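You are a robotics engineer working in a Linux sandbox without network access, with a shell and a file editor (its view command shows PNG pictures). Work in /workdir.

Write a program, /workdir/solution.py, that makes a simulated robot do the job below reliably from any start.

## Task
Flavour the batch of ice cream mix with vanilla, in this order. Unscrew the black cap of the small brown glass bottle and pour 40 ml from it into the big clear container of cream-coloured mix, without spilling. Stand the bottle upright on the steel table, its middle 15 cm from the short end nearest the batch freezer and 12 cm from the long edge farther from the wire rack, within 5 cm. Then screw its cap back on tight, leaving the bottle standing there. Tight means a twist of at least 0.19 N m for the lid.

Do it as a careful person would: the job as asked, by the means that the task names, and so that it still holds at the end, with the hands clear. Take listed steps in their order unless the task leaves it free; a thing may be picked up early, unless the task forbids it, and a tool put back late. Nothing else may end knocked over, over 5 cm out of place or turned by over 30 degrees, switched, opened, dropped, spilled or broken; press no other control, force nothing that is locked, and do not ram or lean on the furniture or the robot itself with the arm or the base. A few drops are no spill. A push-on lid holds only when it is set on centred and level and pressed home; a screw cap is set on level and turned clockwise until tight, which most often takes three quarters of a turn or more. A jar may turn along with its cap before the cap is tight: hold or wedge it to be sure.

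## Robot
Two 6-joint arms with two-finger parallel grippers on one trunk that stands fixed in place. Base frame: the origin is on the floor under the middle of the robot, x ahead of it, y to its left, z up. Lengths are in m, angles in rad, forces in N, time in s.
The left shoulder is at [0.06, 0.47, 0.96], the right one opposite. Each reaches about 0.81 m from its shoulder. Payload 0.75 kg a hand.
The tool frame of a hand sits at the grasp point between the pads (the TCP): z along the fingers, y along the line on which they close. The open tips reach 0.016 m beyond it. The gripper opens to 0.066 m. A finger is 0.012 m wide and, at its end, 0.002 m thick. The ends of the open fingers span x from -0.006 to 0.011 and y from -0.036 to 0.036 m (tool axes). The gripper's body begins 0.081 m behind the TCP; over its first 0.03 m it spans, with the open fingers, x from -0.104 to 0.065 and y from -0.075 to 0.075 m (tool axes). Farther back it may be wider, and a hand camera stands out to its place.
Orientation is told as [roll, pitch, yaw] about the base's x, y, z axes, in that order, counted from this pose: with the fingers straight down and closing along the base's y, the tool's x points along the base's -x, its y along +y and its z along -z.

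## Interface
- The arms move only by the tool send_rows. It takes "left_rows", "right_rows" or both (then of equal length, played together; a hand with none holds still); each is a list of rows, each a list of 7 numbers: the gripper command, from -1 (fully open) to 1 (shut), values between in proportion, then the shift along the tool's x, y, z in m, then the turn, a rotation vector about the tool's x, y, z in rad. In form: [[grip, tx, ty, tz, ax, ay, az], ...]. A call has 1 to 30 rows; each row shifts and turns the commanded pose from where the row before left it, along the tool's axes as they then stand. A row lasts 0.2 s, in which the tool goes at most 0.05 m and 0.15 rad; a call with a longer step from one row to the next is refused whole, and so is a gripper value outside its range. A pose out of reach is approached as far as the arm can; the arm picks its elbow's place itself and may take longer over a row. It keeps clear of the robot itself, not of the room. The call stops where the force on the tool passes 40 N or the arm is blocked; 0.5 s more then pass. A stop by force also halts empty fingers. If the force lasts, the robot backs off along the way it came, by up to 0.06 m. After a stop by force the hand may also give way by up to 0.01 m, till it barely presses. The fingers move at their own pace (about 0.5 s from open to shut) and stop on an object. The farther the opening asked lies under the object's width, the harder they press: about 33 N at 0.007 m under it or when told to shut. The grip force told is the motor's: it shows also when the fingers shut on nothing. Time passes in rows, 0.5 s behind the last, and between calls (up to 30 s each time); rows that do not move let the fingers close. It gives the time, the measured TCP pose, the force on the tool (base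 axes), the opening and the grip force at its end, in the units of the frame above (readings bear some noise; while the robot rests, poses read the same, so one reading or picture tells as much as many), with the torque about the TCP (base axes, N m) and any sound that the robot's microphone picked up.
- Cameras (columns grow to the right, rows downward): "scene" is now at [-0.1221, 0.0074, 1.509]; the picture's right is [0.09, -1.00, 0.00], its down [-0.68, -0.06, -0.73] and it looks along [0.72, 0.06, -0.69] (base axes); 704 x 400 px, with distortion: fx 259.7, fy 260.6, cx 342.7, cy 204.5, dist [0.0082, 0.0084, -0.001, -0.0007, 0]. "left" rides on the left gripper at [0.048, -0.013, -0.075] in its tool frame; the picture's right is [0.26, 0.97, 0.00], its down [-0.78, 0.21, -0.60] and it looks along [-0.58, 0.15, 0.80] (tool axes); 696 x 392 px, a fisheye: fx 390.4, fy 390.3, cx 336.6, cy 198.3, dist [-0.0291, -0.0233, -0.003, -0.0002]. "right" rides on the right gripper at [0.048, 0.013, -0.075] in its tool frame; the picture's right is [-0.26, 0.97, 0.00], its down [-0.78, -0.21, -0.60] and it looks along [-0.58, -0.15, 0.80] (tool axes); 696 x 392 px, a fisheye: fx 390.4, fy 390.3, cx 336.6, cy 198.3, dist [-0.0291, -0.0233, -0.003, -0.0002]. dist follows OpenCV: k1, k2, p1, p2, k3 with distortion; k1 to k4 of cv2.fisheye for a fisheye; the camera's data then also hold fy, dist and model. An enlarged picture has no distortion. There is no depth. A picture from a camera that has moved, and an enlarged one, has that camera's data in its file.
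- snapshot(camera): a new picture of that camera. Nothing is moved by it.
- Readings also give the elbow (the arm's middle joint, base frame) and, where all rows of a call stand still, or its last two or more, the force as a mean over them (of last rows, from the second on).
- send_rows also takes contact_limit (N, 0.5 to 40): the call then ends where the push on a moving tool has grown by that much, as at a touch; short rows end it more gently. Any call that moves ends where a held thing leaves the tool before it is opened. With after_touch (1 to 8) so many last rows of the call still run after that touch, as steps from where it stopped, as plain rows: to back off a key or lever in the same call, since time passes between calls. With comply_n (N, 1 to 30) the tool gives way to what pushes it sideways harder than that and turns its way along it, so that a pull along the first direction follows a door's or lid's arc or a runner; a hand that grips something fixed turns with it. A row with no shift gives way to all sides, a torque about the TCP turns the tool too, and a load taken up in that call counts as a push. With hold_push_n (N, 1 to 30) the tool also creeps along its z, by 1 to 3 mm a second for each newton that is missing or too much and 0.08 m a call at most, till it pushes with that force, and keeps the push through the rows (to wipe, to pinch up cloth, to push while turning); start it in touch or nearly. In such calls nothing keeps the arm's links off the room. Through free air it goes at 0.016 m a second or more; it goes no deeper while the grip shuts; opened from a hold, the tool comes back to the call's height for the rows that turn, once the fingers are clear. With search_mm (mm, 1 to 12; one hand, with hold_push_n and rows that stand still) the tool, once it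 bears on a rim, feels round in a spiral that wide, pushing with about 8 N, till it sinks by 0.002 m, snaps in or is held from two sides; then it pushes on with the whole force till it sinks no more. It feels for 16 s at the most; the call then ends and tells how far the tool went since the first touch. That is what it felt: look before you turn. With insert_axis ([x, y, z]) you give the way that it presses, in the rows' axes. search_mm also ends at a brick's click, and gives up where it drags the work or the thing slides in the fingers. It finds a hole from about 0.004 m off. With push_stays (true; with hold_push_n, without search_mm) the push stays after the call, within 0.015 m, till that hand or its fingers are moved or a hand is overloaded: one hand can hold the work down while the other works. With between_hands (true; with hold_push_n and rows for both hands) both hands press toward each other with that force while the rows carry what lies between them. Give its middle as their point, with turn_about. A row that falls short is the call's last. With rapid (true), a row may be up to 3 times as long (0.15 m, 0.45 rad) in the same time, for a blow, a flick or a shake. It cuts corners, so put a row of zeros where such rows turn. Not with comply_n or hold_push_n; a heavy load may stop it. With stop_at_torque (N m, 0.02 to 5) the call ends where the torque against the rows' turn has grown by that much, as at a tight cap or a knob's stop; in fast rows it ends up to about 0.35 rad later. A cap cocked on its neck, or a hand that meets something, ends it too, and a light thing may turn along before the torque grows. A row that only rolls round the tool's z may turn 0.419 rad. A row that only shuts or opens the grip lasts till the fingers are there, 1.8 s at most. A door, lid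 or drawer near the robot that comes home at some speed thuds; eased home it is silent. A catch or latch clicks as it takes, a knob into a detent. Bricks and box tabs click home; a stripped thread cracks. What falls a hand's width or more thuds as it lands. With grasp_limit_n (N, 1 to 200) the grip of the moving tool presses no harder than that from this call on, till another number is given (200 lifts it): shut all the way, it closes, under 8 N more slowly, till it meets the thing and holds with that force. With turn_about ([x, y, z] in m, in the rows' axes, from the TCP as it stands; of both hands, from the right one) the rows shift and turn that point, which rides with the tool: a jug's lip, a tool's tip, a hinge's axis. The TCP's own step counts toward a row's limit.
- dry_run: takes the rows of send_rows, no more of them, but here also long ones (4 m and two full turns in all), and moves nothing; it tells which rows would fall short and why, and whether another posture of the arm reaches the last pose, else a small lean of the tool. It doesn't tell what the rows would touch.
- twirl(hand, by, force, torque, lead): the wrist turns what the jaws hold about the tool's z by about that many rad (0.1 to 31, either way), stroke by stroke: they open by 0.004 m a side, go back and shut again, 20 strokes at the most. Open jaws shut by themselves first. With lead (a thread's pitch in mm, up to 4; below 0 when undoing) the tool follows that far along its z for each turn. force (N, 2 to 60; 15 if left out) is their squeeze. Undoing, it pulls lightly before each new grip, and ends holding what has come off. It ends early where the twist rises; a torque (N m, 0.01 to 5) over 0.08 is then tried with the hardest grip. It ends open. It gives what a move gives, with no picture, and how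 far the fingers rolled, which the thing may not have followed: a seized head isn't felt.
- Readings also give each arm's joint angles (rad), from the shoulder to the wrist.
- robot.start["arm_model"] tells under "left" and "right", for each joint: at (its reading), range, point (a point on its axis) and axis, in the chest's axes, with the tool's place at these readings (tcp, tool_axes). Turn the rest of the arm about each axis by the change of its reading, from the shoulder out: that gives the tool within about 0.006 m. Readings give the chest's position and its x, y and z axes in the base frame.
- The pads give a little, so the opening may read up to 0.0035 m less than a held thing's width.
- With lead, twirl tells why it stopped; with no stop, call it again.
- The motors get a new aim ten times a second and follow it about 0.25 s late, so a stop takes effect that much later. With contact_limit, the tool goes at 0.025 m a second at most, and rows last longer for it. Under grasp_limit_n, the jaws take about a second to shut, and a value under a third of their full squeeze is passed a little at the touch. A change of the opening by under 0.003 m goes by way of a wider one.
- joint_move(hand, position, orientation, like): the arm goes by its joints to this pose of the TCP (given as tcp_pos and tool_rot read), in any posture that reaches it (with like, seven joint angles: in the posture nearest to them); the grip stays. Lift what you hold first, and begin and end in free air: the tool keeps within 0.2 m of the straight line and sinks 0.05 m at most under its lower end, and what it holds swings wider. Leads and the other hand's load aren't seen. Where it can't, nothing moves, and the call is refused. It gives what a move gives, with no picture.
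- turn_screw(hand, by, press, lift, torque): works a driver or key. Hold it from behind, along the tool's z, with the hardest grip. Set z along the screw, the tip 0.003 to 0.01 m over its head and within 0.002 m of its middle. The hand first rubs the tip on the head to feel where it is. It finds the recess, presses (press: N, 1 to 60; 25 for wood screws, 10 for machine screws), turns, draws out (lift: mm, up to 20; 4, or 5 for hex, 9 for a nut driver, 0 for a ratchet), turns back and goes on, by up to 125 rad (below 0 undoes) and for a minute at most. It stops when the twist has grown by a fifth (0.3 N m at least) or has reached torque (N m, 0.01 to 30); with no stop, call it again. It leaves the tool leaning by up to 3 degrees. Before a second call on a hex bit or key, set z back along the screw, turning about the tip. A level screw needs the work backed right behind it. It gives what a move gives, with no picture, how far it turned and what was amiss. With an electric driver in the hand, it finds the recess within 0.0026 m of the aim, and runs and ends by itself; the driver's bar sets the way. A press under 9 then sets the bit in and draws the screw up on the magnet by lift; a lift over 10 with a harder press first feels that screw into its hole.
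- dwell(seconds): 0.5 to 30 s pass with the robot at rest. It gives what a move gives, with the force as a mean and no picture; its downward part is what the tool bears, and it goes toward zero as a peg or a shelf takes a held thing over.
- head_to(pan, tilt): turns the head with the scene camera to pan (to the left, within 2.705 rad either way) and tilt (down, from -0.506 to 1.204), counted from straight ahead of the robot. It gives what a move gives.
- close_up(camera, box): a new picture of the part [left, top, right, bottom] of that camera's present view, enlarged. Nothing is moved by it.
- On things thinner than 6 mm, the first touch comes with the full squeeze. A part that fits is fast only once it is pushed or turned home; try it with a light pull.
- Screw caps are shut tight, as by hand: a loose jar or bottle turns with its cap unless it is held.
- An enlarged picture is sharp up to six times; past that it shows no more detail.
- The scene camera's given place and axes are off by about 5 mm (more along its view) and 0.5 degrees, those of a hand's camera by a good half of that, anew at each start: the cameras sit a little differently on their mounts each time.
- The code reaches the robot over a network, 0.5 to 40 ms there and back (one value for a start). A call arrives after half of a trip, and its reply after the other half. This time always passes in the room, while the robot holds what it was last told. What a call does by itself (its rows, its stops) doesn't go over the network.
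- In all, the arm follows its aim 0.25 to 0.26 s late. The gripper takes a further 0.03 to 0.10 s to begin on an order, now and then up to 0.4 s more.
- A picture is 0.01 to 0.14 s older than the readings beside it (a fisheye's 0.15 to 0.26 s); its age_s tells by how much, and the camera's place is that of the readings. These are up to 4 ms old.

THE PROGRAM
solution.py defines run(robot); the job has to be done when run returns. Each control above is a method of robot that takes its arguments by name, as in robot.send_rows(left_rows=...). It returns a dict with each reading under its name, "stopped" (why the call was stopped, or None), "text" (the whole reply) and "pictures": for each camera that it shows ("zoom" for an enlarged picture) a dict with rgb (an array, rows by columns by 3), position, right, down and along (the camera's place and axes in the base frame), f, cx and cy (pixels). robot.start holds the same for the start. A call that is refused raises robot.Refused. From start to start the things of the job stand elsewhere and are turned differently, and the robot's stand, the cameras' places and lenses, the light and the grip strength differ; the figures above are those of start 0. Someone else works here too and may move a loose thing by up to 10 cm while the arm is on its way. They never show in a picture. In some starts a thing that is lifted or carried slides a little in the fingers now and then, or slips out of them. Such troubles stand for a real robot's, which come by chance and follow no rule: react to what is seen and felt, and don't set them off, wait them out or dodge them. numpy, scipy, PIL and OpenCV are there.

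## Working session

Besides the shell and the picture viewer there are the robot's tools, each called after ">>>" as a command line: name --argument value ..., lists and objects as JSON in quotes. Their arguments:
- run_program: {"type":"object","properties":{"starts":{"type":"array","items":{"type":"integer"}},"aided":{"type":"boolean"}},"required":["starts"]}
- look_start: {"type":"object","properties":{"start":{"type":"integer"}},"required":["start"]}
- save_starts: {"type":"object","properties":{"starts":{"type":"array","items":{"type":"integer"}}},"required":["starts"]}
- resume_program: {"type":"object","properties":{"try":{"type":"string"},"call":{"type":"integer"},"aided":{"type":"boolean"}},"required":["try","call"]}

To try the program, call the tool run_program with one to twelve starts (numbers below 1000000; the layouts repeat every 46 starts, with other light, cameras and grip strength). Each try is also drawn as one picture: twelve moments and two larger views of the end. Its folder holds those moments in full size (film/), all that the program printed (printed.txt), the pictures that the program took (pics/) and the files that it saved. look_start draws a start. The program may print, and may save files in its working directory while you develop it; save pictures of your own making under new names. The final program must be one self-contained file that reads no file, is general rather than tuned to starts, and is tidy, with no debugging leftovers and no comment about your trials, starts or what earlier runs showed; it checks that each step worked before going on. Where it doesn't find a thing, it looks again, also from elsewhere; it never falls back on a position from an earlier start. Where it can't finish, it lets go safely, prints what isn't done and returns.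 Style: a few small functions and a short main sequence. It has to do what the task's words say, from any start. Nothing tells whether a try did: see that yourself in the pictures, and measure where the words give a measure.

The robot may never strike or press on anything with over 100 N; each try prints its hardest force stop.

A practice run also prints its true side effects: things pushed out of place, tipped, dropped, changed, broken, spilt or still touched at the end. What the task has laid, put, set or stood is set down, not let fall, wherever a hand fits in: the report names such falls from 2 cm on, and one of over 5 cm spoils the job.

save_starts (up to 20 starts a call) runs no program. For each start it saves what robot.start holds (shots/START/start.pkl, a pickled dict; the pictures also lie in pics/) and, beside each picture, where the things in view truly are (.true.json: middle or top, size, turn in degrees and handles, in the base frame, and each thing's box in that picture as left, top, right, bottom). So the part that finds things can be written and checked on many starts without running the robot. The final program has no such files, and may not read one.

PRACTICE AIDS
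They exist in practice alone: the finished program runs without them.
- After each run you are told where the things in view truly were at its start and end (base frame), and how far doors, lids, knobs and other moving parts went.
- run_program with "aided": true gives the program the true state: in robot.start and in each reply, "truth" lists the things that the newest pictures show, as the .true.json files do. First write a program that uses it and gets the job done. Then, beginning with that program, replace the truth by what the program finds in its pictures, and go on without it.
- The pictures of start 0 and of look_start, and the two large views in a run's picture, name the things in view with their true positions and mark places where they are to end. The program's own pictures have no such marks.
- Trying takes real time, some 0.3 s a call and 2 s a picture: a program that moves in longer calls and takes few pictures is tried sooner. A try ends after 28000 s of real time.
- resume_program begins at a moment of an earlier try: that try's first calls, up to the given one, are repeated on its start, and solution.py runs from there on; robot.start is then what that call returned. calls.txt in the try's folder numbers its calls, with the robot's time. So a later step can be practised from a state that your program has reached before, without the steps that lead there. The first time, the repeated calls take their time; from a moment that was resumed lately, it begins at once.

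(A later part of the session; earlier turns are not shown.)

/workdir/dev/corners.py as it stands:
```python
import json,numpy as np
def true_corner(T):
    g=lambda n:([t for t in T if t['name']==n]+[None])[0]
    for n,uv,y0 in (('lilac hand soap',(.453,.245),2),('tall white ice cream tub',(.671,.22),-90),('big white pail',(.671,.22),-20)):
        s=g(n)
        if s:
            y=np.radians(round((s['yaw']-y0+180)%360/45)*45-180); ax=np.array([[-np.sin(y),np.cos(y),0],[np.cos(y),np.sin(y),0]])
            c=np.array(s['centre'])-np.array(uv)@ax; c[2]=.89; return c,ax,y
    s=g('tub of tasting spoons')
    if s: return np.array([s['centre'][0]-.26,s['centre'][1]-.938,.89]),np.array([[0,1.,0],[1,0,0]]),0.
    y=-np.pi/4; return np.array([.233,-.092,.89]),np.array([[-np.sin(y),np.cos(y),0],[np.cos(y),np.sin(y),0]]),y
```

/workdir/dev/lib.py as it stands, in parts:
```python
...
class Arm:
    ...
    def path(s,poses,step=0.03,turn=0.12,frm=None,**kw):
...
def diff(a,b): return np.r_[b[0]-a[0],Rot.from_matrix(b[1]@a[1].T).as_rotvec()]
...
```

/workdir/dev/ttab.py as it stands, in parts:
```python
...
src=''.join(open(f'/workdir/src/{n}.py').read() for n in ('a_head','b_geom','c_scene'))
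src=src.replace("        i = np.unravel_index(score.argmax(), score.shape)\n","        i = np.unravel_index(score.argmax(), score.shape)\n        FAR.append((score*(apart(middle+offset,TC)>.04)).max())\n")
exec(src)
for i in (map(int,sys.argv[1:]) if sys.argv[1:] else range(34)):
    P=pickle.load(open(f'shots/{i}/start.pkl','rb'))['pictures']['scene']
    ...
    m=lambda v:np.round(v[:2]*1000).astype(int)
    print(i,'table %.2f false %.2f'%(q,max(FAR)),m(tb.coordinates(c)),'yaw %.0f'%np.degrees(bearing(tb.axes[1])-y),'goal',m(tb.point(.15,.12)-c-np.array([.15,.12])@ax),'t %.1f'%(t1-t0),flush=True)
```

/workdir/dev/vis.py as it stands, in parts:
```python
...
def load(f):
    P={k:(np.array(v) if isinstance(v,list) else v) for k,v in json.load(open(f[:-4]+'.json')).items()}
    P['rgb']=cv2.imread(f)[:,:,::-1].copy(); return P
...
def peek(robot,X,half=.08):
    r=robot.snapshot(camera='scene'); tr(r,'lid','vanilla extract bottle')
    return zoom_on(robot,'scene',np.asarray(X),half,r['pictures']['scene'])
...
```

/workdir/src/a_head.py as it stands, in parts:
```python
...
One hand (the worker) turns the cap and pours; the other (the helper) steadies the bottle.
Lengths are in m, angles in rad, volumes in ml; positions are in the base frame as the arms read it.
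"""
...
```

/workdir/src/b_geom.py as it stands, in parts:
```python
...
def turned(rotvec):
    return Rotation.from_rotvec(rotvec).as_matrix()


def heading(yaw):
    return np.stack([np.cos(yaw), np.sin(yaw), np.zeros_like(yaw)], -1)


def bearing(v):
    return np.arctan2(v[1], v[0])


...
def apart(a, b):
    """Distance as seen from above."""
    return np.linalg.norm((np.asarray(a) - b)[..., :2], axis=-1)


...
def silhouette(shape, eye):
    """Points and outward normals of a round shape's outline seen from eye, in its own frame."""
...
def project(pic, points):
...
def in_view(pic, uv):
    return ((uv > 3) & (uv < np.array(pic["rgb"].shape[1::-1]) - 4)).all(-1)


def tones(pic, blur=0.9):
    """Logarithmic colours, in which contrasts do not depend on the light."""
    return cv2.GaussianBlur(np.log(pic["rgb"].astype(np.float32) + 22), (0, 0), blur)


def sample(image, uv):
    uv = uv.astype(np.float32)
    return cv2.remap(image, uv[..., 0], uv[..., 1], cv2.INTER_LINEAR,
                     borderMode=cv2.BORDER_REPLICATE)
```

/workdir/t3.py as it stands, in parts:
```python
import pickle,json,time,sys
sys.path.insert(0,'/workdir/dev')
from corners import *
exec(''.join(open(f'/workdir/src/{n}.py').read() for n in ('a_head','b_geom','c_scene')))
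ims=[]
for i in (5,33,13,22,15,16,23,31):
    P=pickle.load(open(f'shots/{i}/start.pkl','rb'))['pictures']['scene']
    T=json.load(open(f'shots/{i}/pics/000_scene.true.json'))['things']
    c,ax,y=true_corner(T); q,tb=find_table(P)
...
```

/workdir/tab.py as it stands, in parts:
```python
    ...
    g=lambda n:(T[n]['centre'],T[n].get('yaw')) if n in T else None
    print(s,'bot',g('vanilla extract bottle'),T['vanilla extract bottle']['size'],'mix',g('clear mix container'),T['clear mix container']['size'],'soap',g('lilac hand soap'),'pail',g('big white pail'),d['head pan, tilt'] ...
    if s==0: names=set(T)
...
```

View /workdir/pics/f.png

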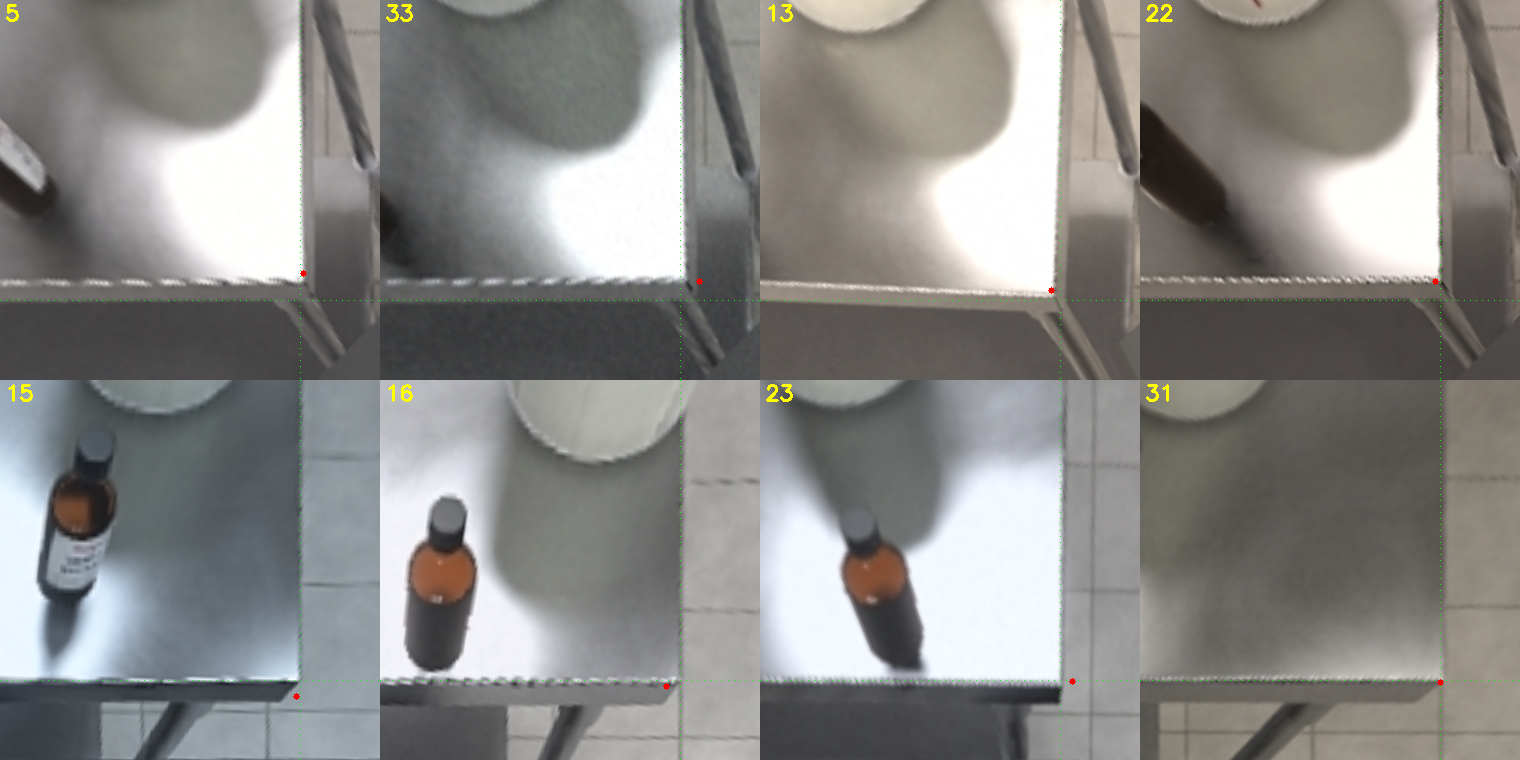

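```bash
cd /workdir; cat > src/c_scene.py <<'E'


# ---------------------------------------------------------------- finding things from the head

class Table(namedtuple("Table", "corner axes")):
    """The corner between the freezer's end and the front edge, and the two edges' directions."""

    def point(self, along, inward):
        return self.corner + np.stack([along, inward], -1) @ self.axes

    def coordinates(self, point):
        return (point - self.corner) @ self.axes.T


def edge_ends(plan, seen):
    """How well an edge runs down the rows from each cell of a plan view, and ends there."""
    smooth = cv2.blur(plan, (2, 5))
    contrast = np.abs(np.roll(smooth, 1, 1) - np.roll(smooth, -2, 1))
    lengthwise = np.abs(np.roll(smooth, 2, 0) - np.roll(smooth, -2, 0))
    total = np.cumsum(np.where(seen, np.sqrt(np.clip(contrast - lengthwise, 0, .25)), .15), 0)
    ahead = [(np.roll(total, -n, 0) - total) / n for n in (100, 25)]
    behind = (total - np.roll(total, 30, 0)) / 30
    return .6 * ahead[0] + .4 * ahead[1] - .6 * behind


def top_edges(pic, table):
    """The table with each edge moved to the innermost line: the apron shows a second one."""
    grey, shift = tones(pic, 0.7).mean(2), np.zeros(3)
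    across = np.arange(-.012, .028, .001)
    for along, inward in (table.axes, table.axes[::-1]):
        strip = table.corner + np.arange(.03, .2, .002)[:, None, None] * along
        strip = sample(grey, project(pic, strip + across[:, None] * inward))
        contrast = np.median(np.abs(np.gradient(strip, axis=1)), 0)
        peaks = (contrast >= np.roll(contrast, 1)) & (contrast >= np.roll(contrast, -1))
        shift += inward * across[peaks & (contrast > .5 * contrast.max())].max()
    return Table(table.corner + shift, table.axes)


def find_table(pic, container):
    """The corner, right of the container and nearer, where two square edges end: (score, Table)."""
    middle, s = np.array([.33, -.15, TABLE_Z]), np.arange(-.9, .9, .004)
    grid = np.stack(np.meshgrid(s, s, [0], indexing="ij"), -1)[:, :, 0]
    uv = project(pic, middle + grid)
    view = np.dstack([sample(tones(pic, 0.7).mean(2), uv), in_view(pic, uv)]).astype(np.float32)
    best = (0, None)
    for yaw in np.radians(np.arange(-70, 30)):
        axes = heading(np.array([yaw + np.pi / 2, yaw]))
        offset = grid[..., :2] @ axes
        plan = sample(view, (offset[..., 1::-1] - s[0]) / (s[1] - s[0]))
        plan, seen = plan[..., 0], plan[..., 1] > .99
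        score = edge_ends(plan, seen) + .7 * edge_ends(plan.T, seen.T).T
        score *= seen & (np.abs(offset[..., 0]) < .16) & (np.abs(offset[..., 1]) < .55)
        score *= ((container - middle) @ axes.T - grid[..., :2] > .06).all(-1)
        i = np.unravel_index(score.argmax(), score.shape)
        if score[i] > best[0]:
            best = score[i], Table(middle + offset[i], axes)
    return best[0], best[1] and top_edges(pic, best[1])


def scan(pic, shape, marks, rate, allowed):
    """The best rated of the allowed places for a round shape on the table: (score, place).

    rate is given the colours just outside and inside the outline, and at the marks on the shape.
    """
    colours, eye, best = tones(pic), pic["position"], (-9, None)
    colours -= np.median(colours[::8, ::8], (0, 1))
    step = max(0.003, max(shape)[0] / 20)
    for d in np.arange(.3, 1.1, step):
        yaw = np.arange(-1.3, 1.3, step / d)
        places = eye * [1, 1, 0] + UP * TABLE_Z + d * heading(yaw)
        valid = allowed(places) & in_view(pic, project(pic, places))
        if not valid.any():
            continue
        points, normals = silhouette(shape, np.array([-d, 0, eye[2] - TABLE_Z]))
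        keep = np.unique(np.floor(points / (1.6 * step)), axis=0, return_index=True)[1]
        edge, gap = points[keep], normals[keep] * 1.6 * np.hypot(d, .55) / pic["f"]
        places, axes = places[valid], turned(-yaw[valid, None] * UP)
        score = rate(*[sample(colours, project(pic, places[:, None] + p @ axes))
                       for p in (edge + gap, edge - gap, np.array(marks, float))])
        if score.max() > best[0]:
            best = score.max(), places[score.argmax()]
    return best


def rate_dark(outside, inside, marks):
    contrast = np.clip((outside - inside).mean(2), -.1, .5).mean(1) * 2
    return contrast - np.clip(marks[..., 1:].mean(2) + .8, 0, 1).mean(1)


def rate_cream(outside, inside, marks):
    contrast = np.minimum(np.linalg.norm(outside - inside, axis=2), .15).mean(1) / .15
    yellow = [c[..., 1] - c[..., 2] for c in (marks, outside)]
    tint = yellow[0] - np.median(yellow[1], axis=1, keepdims=True)
    return contrast + np.clip(tint / .04, -1, 1).mean(1) * .5 - marks[..., 1].std(1) * .5


def on_table(table):
    return lambda places: (np.abs(table.coordinates(places) - [.35, .25]) < [.35, .25]).all(1)


def find_bottle(pic, table, shape):
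    glass = [(-.012, y, .127) for y in (-.006, 0, .006)]
    glass += [(-.025, y, z) for y in (-.012, 0, .012) for z in (.01, .088, .095)]
    return scan(pic, shape, glass, rate_dark, on_table(table))


def find_container(pic):
    mix = [(-.09 * np.cos(a), .09 * np.sin(a), z)
           for a in np.linspace(-.9, .9, 7) for z in np.linspace(.03, .18, 6)]
    return scan(pic, CONTAINER, mix, rate_cream, lambda places: np.abs(places[:, 0] - .55) < .25)
E
cat > dev/tscene.py <<'E'
import pickle,json,time,sys
sys.path.insert(0,'/workdir/dev')
from corners import *
src=''.join(open(f'/workdir/src/{n}.py').read() for n in ('a_head','b_geom','c_scene'))
src=src.replace("        i = np.unravel_index(score.argmax(), score.shape)\n","        i = np.unravel_index(score.argmax(), score.shape)\n        FAR.append((score*(apart(middle+offset,TC)>.04)).max())\n")
src=src.replace("        if score.max() > best[0]:\n","        FAR.append((score-9*(apart(places,TC)<.045)).max())\n        if score.max() > best[0]:\n")
exec(src)
for i in (map(int,sys.argv[1:]) if sys.argv[1:] else range(34)):
    P=pickle.load(open(f'shots/{i}/start.pkl','rb'))['pictures']['scene']
    T=json.load(open(f'shots/{i}/pics/000_scene.true.json'))['things']
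    g=lambda n:np.array([t for t in T if t['name']==n][0]['centre'])
    c,ax,y=true_corner(T); t0=time.time()
    TC=g('clear mix container'); FAR=[]; qc,k=find_container(P); fc=max(FAR)
    TC=c; FAR=[]; q,tb=find_table(P,k); ft=max(FAR)
    TC=g('vanilla extract bottle'); FAR=[]; qb,b=find_bottle(P,tb,CAPPED_BOTTLE); fb=max(FAR)
    m=lambda v:np.round(v[:2]*1000).astype(int)
    eg=tb.point(.15,.12)-c-np.array([.15,.12])@ax
    print(i,'table %.2f/%.2f'%(q,ft),'yaw %.0f'%np.degrees(bearing(tb.axes[1])-y),'goal',m(eg),'rel',m(eg-(b-TC)),'| bottle %.2f/%.2f'%(qb,fb),m(b-TC),'| cont %.2f/%.2f'%(qc,fc),m(k-g('clear mix container')),'t %.1f'%(time.time()-t0),flush=True)
E
./par dev/tscene.py
```

```text
0 table 0.74/0.52 yaw 0 goal [-3 -2] rel [1 3] | bottle 0.58/-0.32 [-4 -5] | cont 1.34/1.06 [ 4 -5] t 8.2
1 table 0.71/0.43 yaw 0 goal [ 1 -6] rel [0 0] | bottle 0.82/0.16 [ 1 -6] | cont 1.35/0.96 [ 8 -6] t 7.7
2 table 0.68/0.48 yaw 0 goal [5 0] rel [-3  1] | bottle 0.70/-0.24 [ 8 -1] | cont 1.26/0.90 [17 -3] t 7.8
3 table 0.75/0.47 yaw 0 goal [-2  4] rel [1 3] | bottle 0.63/-0.07 [-3  1] | cont 1.19/0.93 [-5 -1] t 7.7
4 table 0.70/0.46 yaw 1 goal [-10   1] rel [-7  1] | bottle 0.78/-0.06 [-3  0] | cont 1.07/0.88 [ 2 -5] t 8.2
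5 table 0.76/0.52 yaw 1 goal [-6 10] rel [1 6] | bottle 0.74/0.21 [-7  4] | cont 1.17/1.05 [-1  4] t 8.1
6 table 0.73/0.51 yaw 1 goal [-3 -8] rel [-1  1] | bottle 0.71/0.29 [-2 -9] | cont 1.04/0.91 [-24 -12] t 9.6
7 table 0.72/0.55 yaw 0 goal [-7  1] rel [1 4] | bottle 0.71/0.05 [-8 -3] | cont 1.23/1.01 [-7 -1] t 9.3
8 table 0.74/0.50 yaw 0 goal [-4  6] rel [-1  2] | bottle 0.77/0.28 [-3  4] | cont 1.29/0.92 [-25   5] t 9.2
9 table 0.70/0.57 yaw 0 goal [1 0] rel [-2  5] | bottle 0.78/0.09 [ 3 -5] | cont 1.22/0.93 [ 7 -4] t 9.8
10 table 0.66/0.58 yaw 0 goal [-5  5] rel [-3  1] | bottle 0.75/-0.10 [-2  4] | cont 1.21/1.04 [-27  -2] t 8.8
11 table 0.73/0.45 yaw 0 goal [-2  0] rel [-2  4] | bottle 0.89/-0.00 [ 0 -4] | cont 1.35/1.06 [ 4 -2] t 8.4
12 table 0.71/0.46 yaw 1 goal [ 6 -2] rel [6 2] | bottle 0.84/-0.08 [ 0 -4] | cont 1.34/1.00 [ 7 -3] t 9.6
13 table 0.78/0.46 yaw 1 goal [-2  0] rel [4 3] | bottle 0.81/0.34 [-6 -3] | cont 1.14/0.97 [-10   4] t 8.9
14 table 0.71/0.51 yaw 0 goal [-4  1] rel [0 3] | bottle 0.78/-0.10 [-4 -2] | cont 1.24/1.00 [1 3] t 10.2
15 table 0.75/0.57 yaw 0 goal [15 -4] rel [-1 -3] | bottle 0.39/-0.08 [16 -1] | cont 1.37/1.21 [13 -2] t 9.2
16 table 0.65/0.40 yaw 0 goal [  4 -16] rel [-2 -7] | bottle 0.69/-0.10 [ 6 -9] | cont 1.35/1.11 [ 14 -14] t 8.7
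17 table 0.72/0.47 yaw 0 goal [-3 -3] rel [-2 -2] | bottle 0.66/-0.35 [-1 -1] | cont 1.41/1.04 [ 1 -3] t 8.8
18 table 0.79/0.50 yaw 2 goal [4 0] rel [-6  2] | bottle 0.93/0.44 [11 -2] | cont 1.36/1.07 [14 -3] t 9.2
19 table 0.75/0.45 yaw 0 goal [-8  7] rel [1 4] | bottle 0.69/-0.08 [-9  3] | cont 1.36/1.09 [-9  3] t 8.5
20 table 0.76/0.46 yaw 0 goal [ 1 -5] rel [ 0 -2] | bottle 0.63/0.07 [ 1 -3] | cont 1.34/1.04 [-11  -2] t 8.3
21 table 0.69/0.47 yaw 0 goal [-2  2] rel [3 1] | bottle 0.72/0.02 [-5  1] | cont 1.27/0.96 [-1  1] t 9.6
22 table 0.76/0.49 yaw 1 goal [ 2 -5] rel [-1  0] | bottle 0.93/0.35 [ 3 -5] | cont 1.28/1.00 [-5 -5] t 8.9
23 table 0.72/0.58 yaw 0 goal [-5 14] rel [3 6] | bottle 0.60/0.08 [-8  8] | cont 1.25/0.99 [-2 13] t 8.9
24 table 0.67/0.48 yaw 1 goal [ 5 -7] rel [0 0] | bottle 0.77/0.14 [ 5 -6] | cont 1.33/0.93 [ 9 -7] t 9.3
25 table 0.72/0.52 yaw 1 goal [-2 10] rel [1 5] | bottle 0.81/-0.09 [-3  6] | cont 1.12/0.94 [-27   3] t 9.2
26 table 0.75/0.53 yaw 0 goal [-3  4] rel [-8 -1] | bottle 0.81/0.23 [5 5] | cont 1.41/1.01 [7 0] t 8.3
27 table 0.73/0.45 yaw 0 goal [7 2] rel [2 3] | bottle 0.70/-0.13 [ 5 -1] | cont 1.37/1.06 [14 -5] t 8.2
28 table 0.70/0.56 yaw 1 goal [-2  6] rel [-2  4] | bottle 0.58/-0.03 [1 2] | cont 1.19/0.94 [13  7] t 9.3
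29 table 0.70/0.44 yaw 0 goal [-8 -3] rel [1 5] | bottle 0.83/0.22 [-9 -8] | cont 1.15/0.97 [-1 -2] t 9.5
30 table 0.73/0.52 yaw 0 goal [2 1] rel [5 2] | bottle 0.95/0.31 [-3 -1] | cont 1.40/1.04 [-2  4] t 8.1
31 table 0.64/0.42 yaw 1 goal [ 1 -5] rel [-2 -2] | bottle 0.69/0.26 [ 3 -3] | cont 1.24/0.96 [13 -4] t 8.3
32 table 0.69/0.49 yaw 0 goal [-5  2] rel [2 5] | bottle 0.84/0.24 [-7 -3] | cont 1.05/0.98 [-30  -3] t 8.7
33 table 0.75/0.54 yaw 0 goal [14  9] rel [-2 -5] | bottle 0.90/0.58 [16 14] | cont 1.23/1.00 [ 5 19] t 9.2
```

```bash
cd /workdir; python3 - <<'E'
s=open('/workdir/src/c_scene.py').read()
a=s.index("def rate_cream"); b=s.index("def on_table")
s=s[:a]+'''def rate_cream(outside, inside, marks):
    """The marks are arcs across the front: the first on the mix's surface, the others below it."""
    contrast = np.minimum(np.linalg.norm(outside - inside, axis=2), .15).mean(1) / .15
    yellow = [c[..., 1] - c[..., 2] for c in (marks, outside)]
    tint = np.clip((yellow[0] - np.median(yellow[1], axis=1, keepdims=True)) / .04, -1, 1)
    arcs = marks[..., 1].reshape(len(marks), 7, -1)
    surface = np.clip((arcs[:, 0] - arcs[:, 1]) / .1, -1, 1)
    return contrast + .5 * tint.mean(1) + .5 * surface.mean(1) - .5 * arcs[:, 1:].std((1, 2))


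'''+s[b:]
a=s.index("def find_container")
s=s[:a]+'''def find_container(pic):
    mix = [(-r * np.cos(a), r * np.sin(a), z)
           for z in (.214, .194, .16, .13, .1, .07, .04)
           for r in [np.interp(z, [0, .284], [.09, .103])] for a in np.linspace(-1, 1, 9)]
    return scan(pic, CONTAINER, mix, rate_cream, lambda places: np.abs(places[:, 0] - .55) < .25)
'''
open('/workdir/src/c_scene.py','w').write(s)
E
./par dev/tscene.py | sed 's/table.*| cont/cont/'
```

```text
0 cont 1.77/1.16 [-1 -3] t 8.2
1 cont 1.83/1.05 [ 8 -6] t 8.7
2 cont 1.75/1.12 [12 -1] t 8.1
3 cont 1.71/1.06 [-5 -1] t 7.5
4 cont 1.37/1.01 [-4 -3] t 7.6
5 cont 1.60/1.44 [-5 11] t 9.2
6 cont 1.51/1.07 [ 4 -9] t 8.6
7 cont 1.70/1.19 [-12  -4] t 9.7
8 cont 1.73/1.11 [-4 -1] t 9.0
9 cont 1.68/1.16 [-10  -5] t 8.8
10 cont 1.66/1.29 [-5  2] t 8.8
11 cont 1.81/1.18 [-8 -5] t 8.7
12 cont 1.81/1.14 [ 7 -3] t 10.1
13 cont 1.50/1.41 [-28  -1] t 10.1
14 cont 1.70/1.21 [-4 -1] t 8.9
15 cont 1.84/1.27 [13 -2] t 8.6
16 cont 1.77/1.08 [ 14 -14] t 9.0
17 cont 1.88/1.12 [ 1 -3] t 8.7
18 cont 1.83/1.35 [14 -3] t 9.6
19 cont 1.82/1.15 [-20   0] t 8.6
20 cont 1.81/1.15 [-1 -6] t 9.1
21 cont 1.74/1.10 [-1  1] t 9.4
22 cont 1.76/1.43 [-3  0] t 9.1
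23 cont 1.69/1.21 [-2 13] t 8.7
24 cont 1.82/1.17 [-7 -2] t 8.2
25 cont 1.58/1.09 [-5  8] t 8.4
26 cont 1.89/1.10 [7 0] t 8.7
27 cont 1.81/1.08 [ 3 -1] t 8.9
28 cont 1.64/1.09 [-14  -1] t 9.3
29 cont 1.58/1.07 [-22   5] t 9.1
30 cont 1.82/1.19 [ 3 -3] t 8.3
31 cont 1.78/1.10 [13 -4] t 9.4
32 cont 1.38/1.09 [-13  -3] t 8.9
33 cont 1.73/1.43 [14 10] t 9.7
```

```bash
cd /workdir; cat > t3.py <<'E'
import pickle,json,time,sys
sys.path.insert(0,'/workdir/dev')
from corners import *
exec(''.join(open(f'/workdir/src/{n}.py').read() for n in ('a_head','b_geom','c_scene')))
ims=[]
for i in (5,13,22,33,4,32,29,19,0):
    P=pickle.load(open(f'shots/{i}/start.pkl','rb'))['pictures']['scene']
    L=tones(P,1.5); L-=np.median(L[::4,::4],(0,1))
    y=L[...,1]-L[...,2]; g=L[...,1]-L[...,0]
    im=np.dstack([y*0+128,128+g*2000,128+y*1500]).clip(0,255).astype(np.uint8)
    ims.append(np.vstack([P['rgb'][40:280,150:560,::-1],im[40:280,150:560]]))
cv2.imwrite('pics/f.png',np.vstack([np.hstack(ims[:4]),np.hstack(ims[4:8])]))
E
python3 t3.py
```

```text
(no output)
```

View /workdir/pics/f.png

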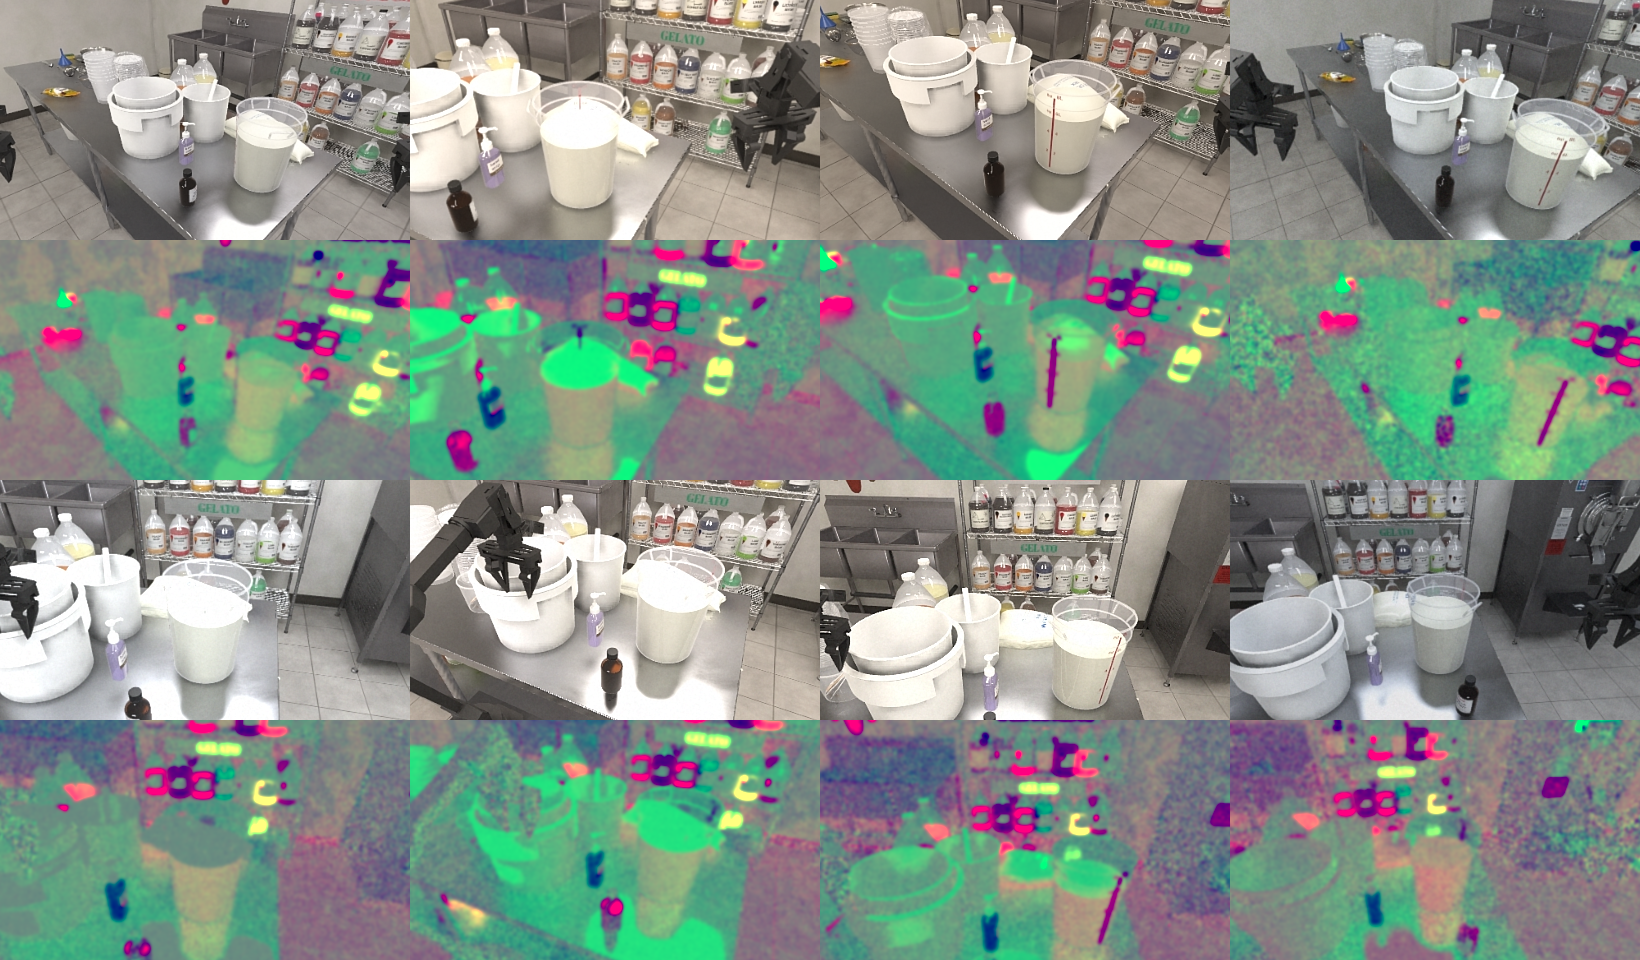

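```bash
cd /workdir; cat > t3.py <<'E'
import pickle,json,time,sys
sys.path.insert(0,'/workdir/dev')
src=''.join(open(f'/workdir/src/{n}.py').read() for n in ('a_head','b_geom','c_scene'))
src=src.replace("        if score.max() > best[0]:\n","        FAR.extend(zip(score,places))\n        if score.max() > best[0]:\n")
exec(src)
for i in map(int,sys.argv[1:]):
    P=pickle.load(open(f'shots/{i}/start.pkl','rb'))['pictures']['scene']
    T=json.load(open(f'shots/{i}/pics/000_scene.true.json'))['things']
    g=lambda n:np.array([t for t in T if t['name']==n][0]['centre']); c=g('clear mix container')
    FAR=[]; find_container(P); S=np.array([s for s,_ in FAR]); X=np.array([p for _,p in FAR]); d=apart(X,c)
    print(i,[(round(float(S[m].max()),2),np.round((X[m][S[m].argmax()]-c)[:2],3).tolist()) for m in (d<.012,d<.03,d>.045,d>.1)])
E
python3 t3.py 5 13 22 33 4 32 29 19
```

```text
5 [(1.6, [-0.005, 0.011]), (1.6, [-0.005, 0.011]), (1.44, [0.048, -0.356]), (1.44, [0.048, -0.356])]
13 [(1.49, [-0.01, 0.004]), (1.5, [-0.028, -0.001]), (1.41, [0.05, -0.428]), (1.41, [0.05, -0.428])]
22 [(1.76, [-0.003, 0.0]), (1.76, [-0.003, 0.0]), (1.43, [0.096, -0.409]), (1.43, [0.096, -0.409])]
33 [(1.69, [-0.003, 0.01]), (1.73, [0.014, 0.01]), (1.43, [0.079, -0.372]), (1.43, [0.079, -0.372])]
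4 [(1.37, [-0.004, -0.003]), (1.37, [-0.004, -0.003]), (1.01, [0.184, -0.333]), (1.01, [0.184, -0.333])]
32 [(1.34, [-0.007, -0.004]), (1.38, [-0.013, -0.003]), (1.09, [0.192, -0.332]), (1.09, [0.192, -0.332])]
29 [(1.54, [-0.008, -0.006]), (1.58, [-0.022, 0.005]), (1.07, [-0.165, -0.003]), (1.07, [-0.165, -0.003])]
19 [(1.82, [-0.009, 0.003]), (1.82, [-0.02, 0.0]), (1.15, [-0.046, 0.014]), (1.02, [-0.161, -0.002])]
```

```bash
cd /workdir; python3 - <<'E'
s=open('/workdir/src/c_scene.py').read()
a=s.index("def rate_cream"); b=s.index("def on_table")
s=s[:a]+'''def rate_cream(outside, inside, marks):
    """The marks are arcs across the front: the first on the mix's surface, the others below it."""
    contrast = np.minimum(np.linalg.norm(outside - inside, axis=2), .25).mean(1) / .2
    cream = [c @ [-.3, 1, -.7] for c in (marks, outside)]
    tint = np.clip((cream[0] - np.median(cream[1], axis=1, keepdims=True)) / .03, -1, 1)
    arcs = marks[..., 1].reshape(len(marks), 7, -1)
    surface = np.clip((arcs[:, 0] - arcs[:, 1]) / .15, -1, 1)
    mottle = np.abs(np.diff(arcs[:, 1:], axis=1)).mean((1, 2))
    return contrast + .5 * tint.mean(1) + .5 * surface.mean(1) - 4 * mottle


'''+s[b:]
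s=s.replace("(.214, .194,","(.212, .196,")
open('/workdir/src/c_scene.py','w').write(s)
E
./par dev/tscene.py | sed 's/table.*| cont/cont/' | paste - - 
```

```text
0 cont 1.93/0.88 [-8 -7] t 8.2	1 cont 1.81/0.88 [ 3 -5] t 8.0
2 cont 1.80/0.82 [ 0 -3] t 8.3	3 cont 1.77/0.78 [-10   0] t 7.8
4 cont 1.24/0.80 [-4 -3] t 9.0	5 cont 1.77/1.06 [-12   7] t 9.2
6 cont 1.49/1.01 [ -7 -11] t 9.3	7 cont 1.74/1.01 [-12  -4] t 9.4
8 cont 1.85/0.83 [-4 -1] t 8.1	9 cont 1.75/0.95 [ 7 -4] t 8.9
10 cont 1.59/1.20 [1 1] t 9.0	11 cont 1.92/0.98 [-3 -6] t 8.3
12 cont 1.91/0.94 [ 1 -1] t 8.8	13 cont 1.53/0.92 [-16   1] t 8.8
14 cont 1.71/1.00 [-4 -1] t 9.2	15 cont 1.84/0.97 [13 -2] t 8.5
16 cont 1.83/0.95 [ 14 -14] t 8.7	17 cont 1.97/0.93 [-4 -1] t 8.9
18 cont 1.96/1.10 [14 -3] t 9.0	19 cont 1.84/0.95 [-14   4] t 8.3
20 cont 1.77/0.92 [ 6 -2] t 8.1	21 cont 1.76/0.97 [-1  1] t 9.1
22 cont 1.78/1.17 [ 6 -9] t 9.1	23 cont 1.74/1.17 [-13  11] t 9.3
24 cont 1.87/1.00 [ 9 -7] t 8.9	25 cont 1.61/0.88 [-5  8] t 9.5
26 cont 1.94/0.84 [-3  4] t 8.5	27 cont 1.91/0.85 [ 3 -1] t 9.0
28 cont 1.65/0.88 [-3  1] t 9.0	29 cont 1.61/1.02 [-13  -4] t 9.3
30 cont 1.85/0.94 [4 2] t 8.4	31 cont 1.80/0.91 [ 7 -3] t 9.3
32 cont 1.37/0.84 [-13  -3] t 8.9	33 cont 1.82/0.94 [14 10] t 10.1
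```

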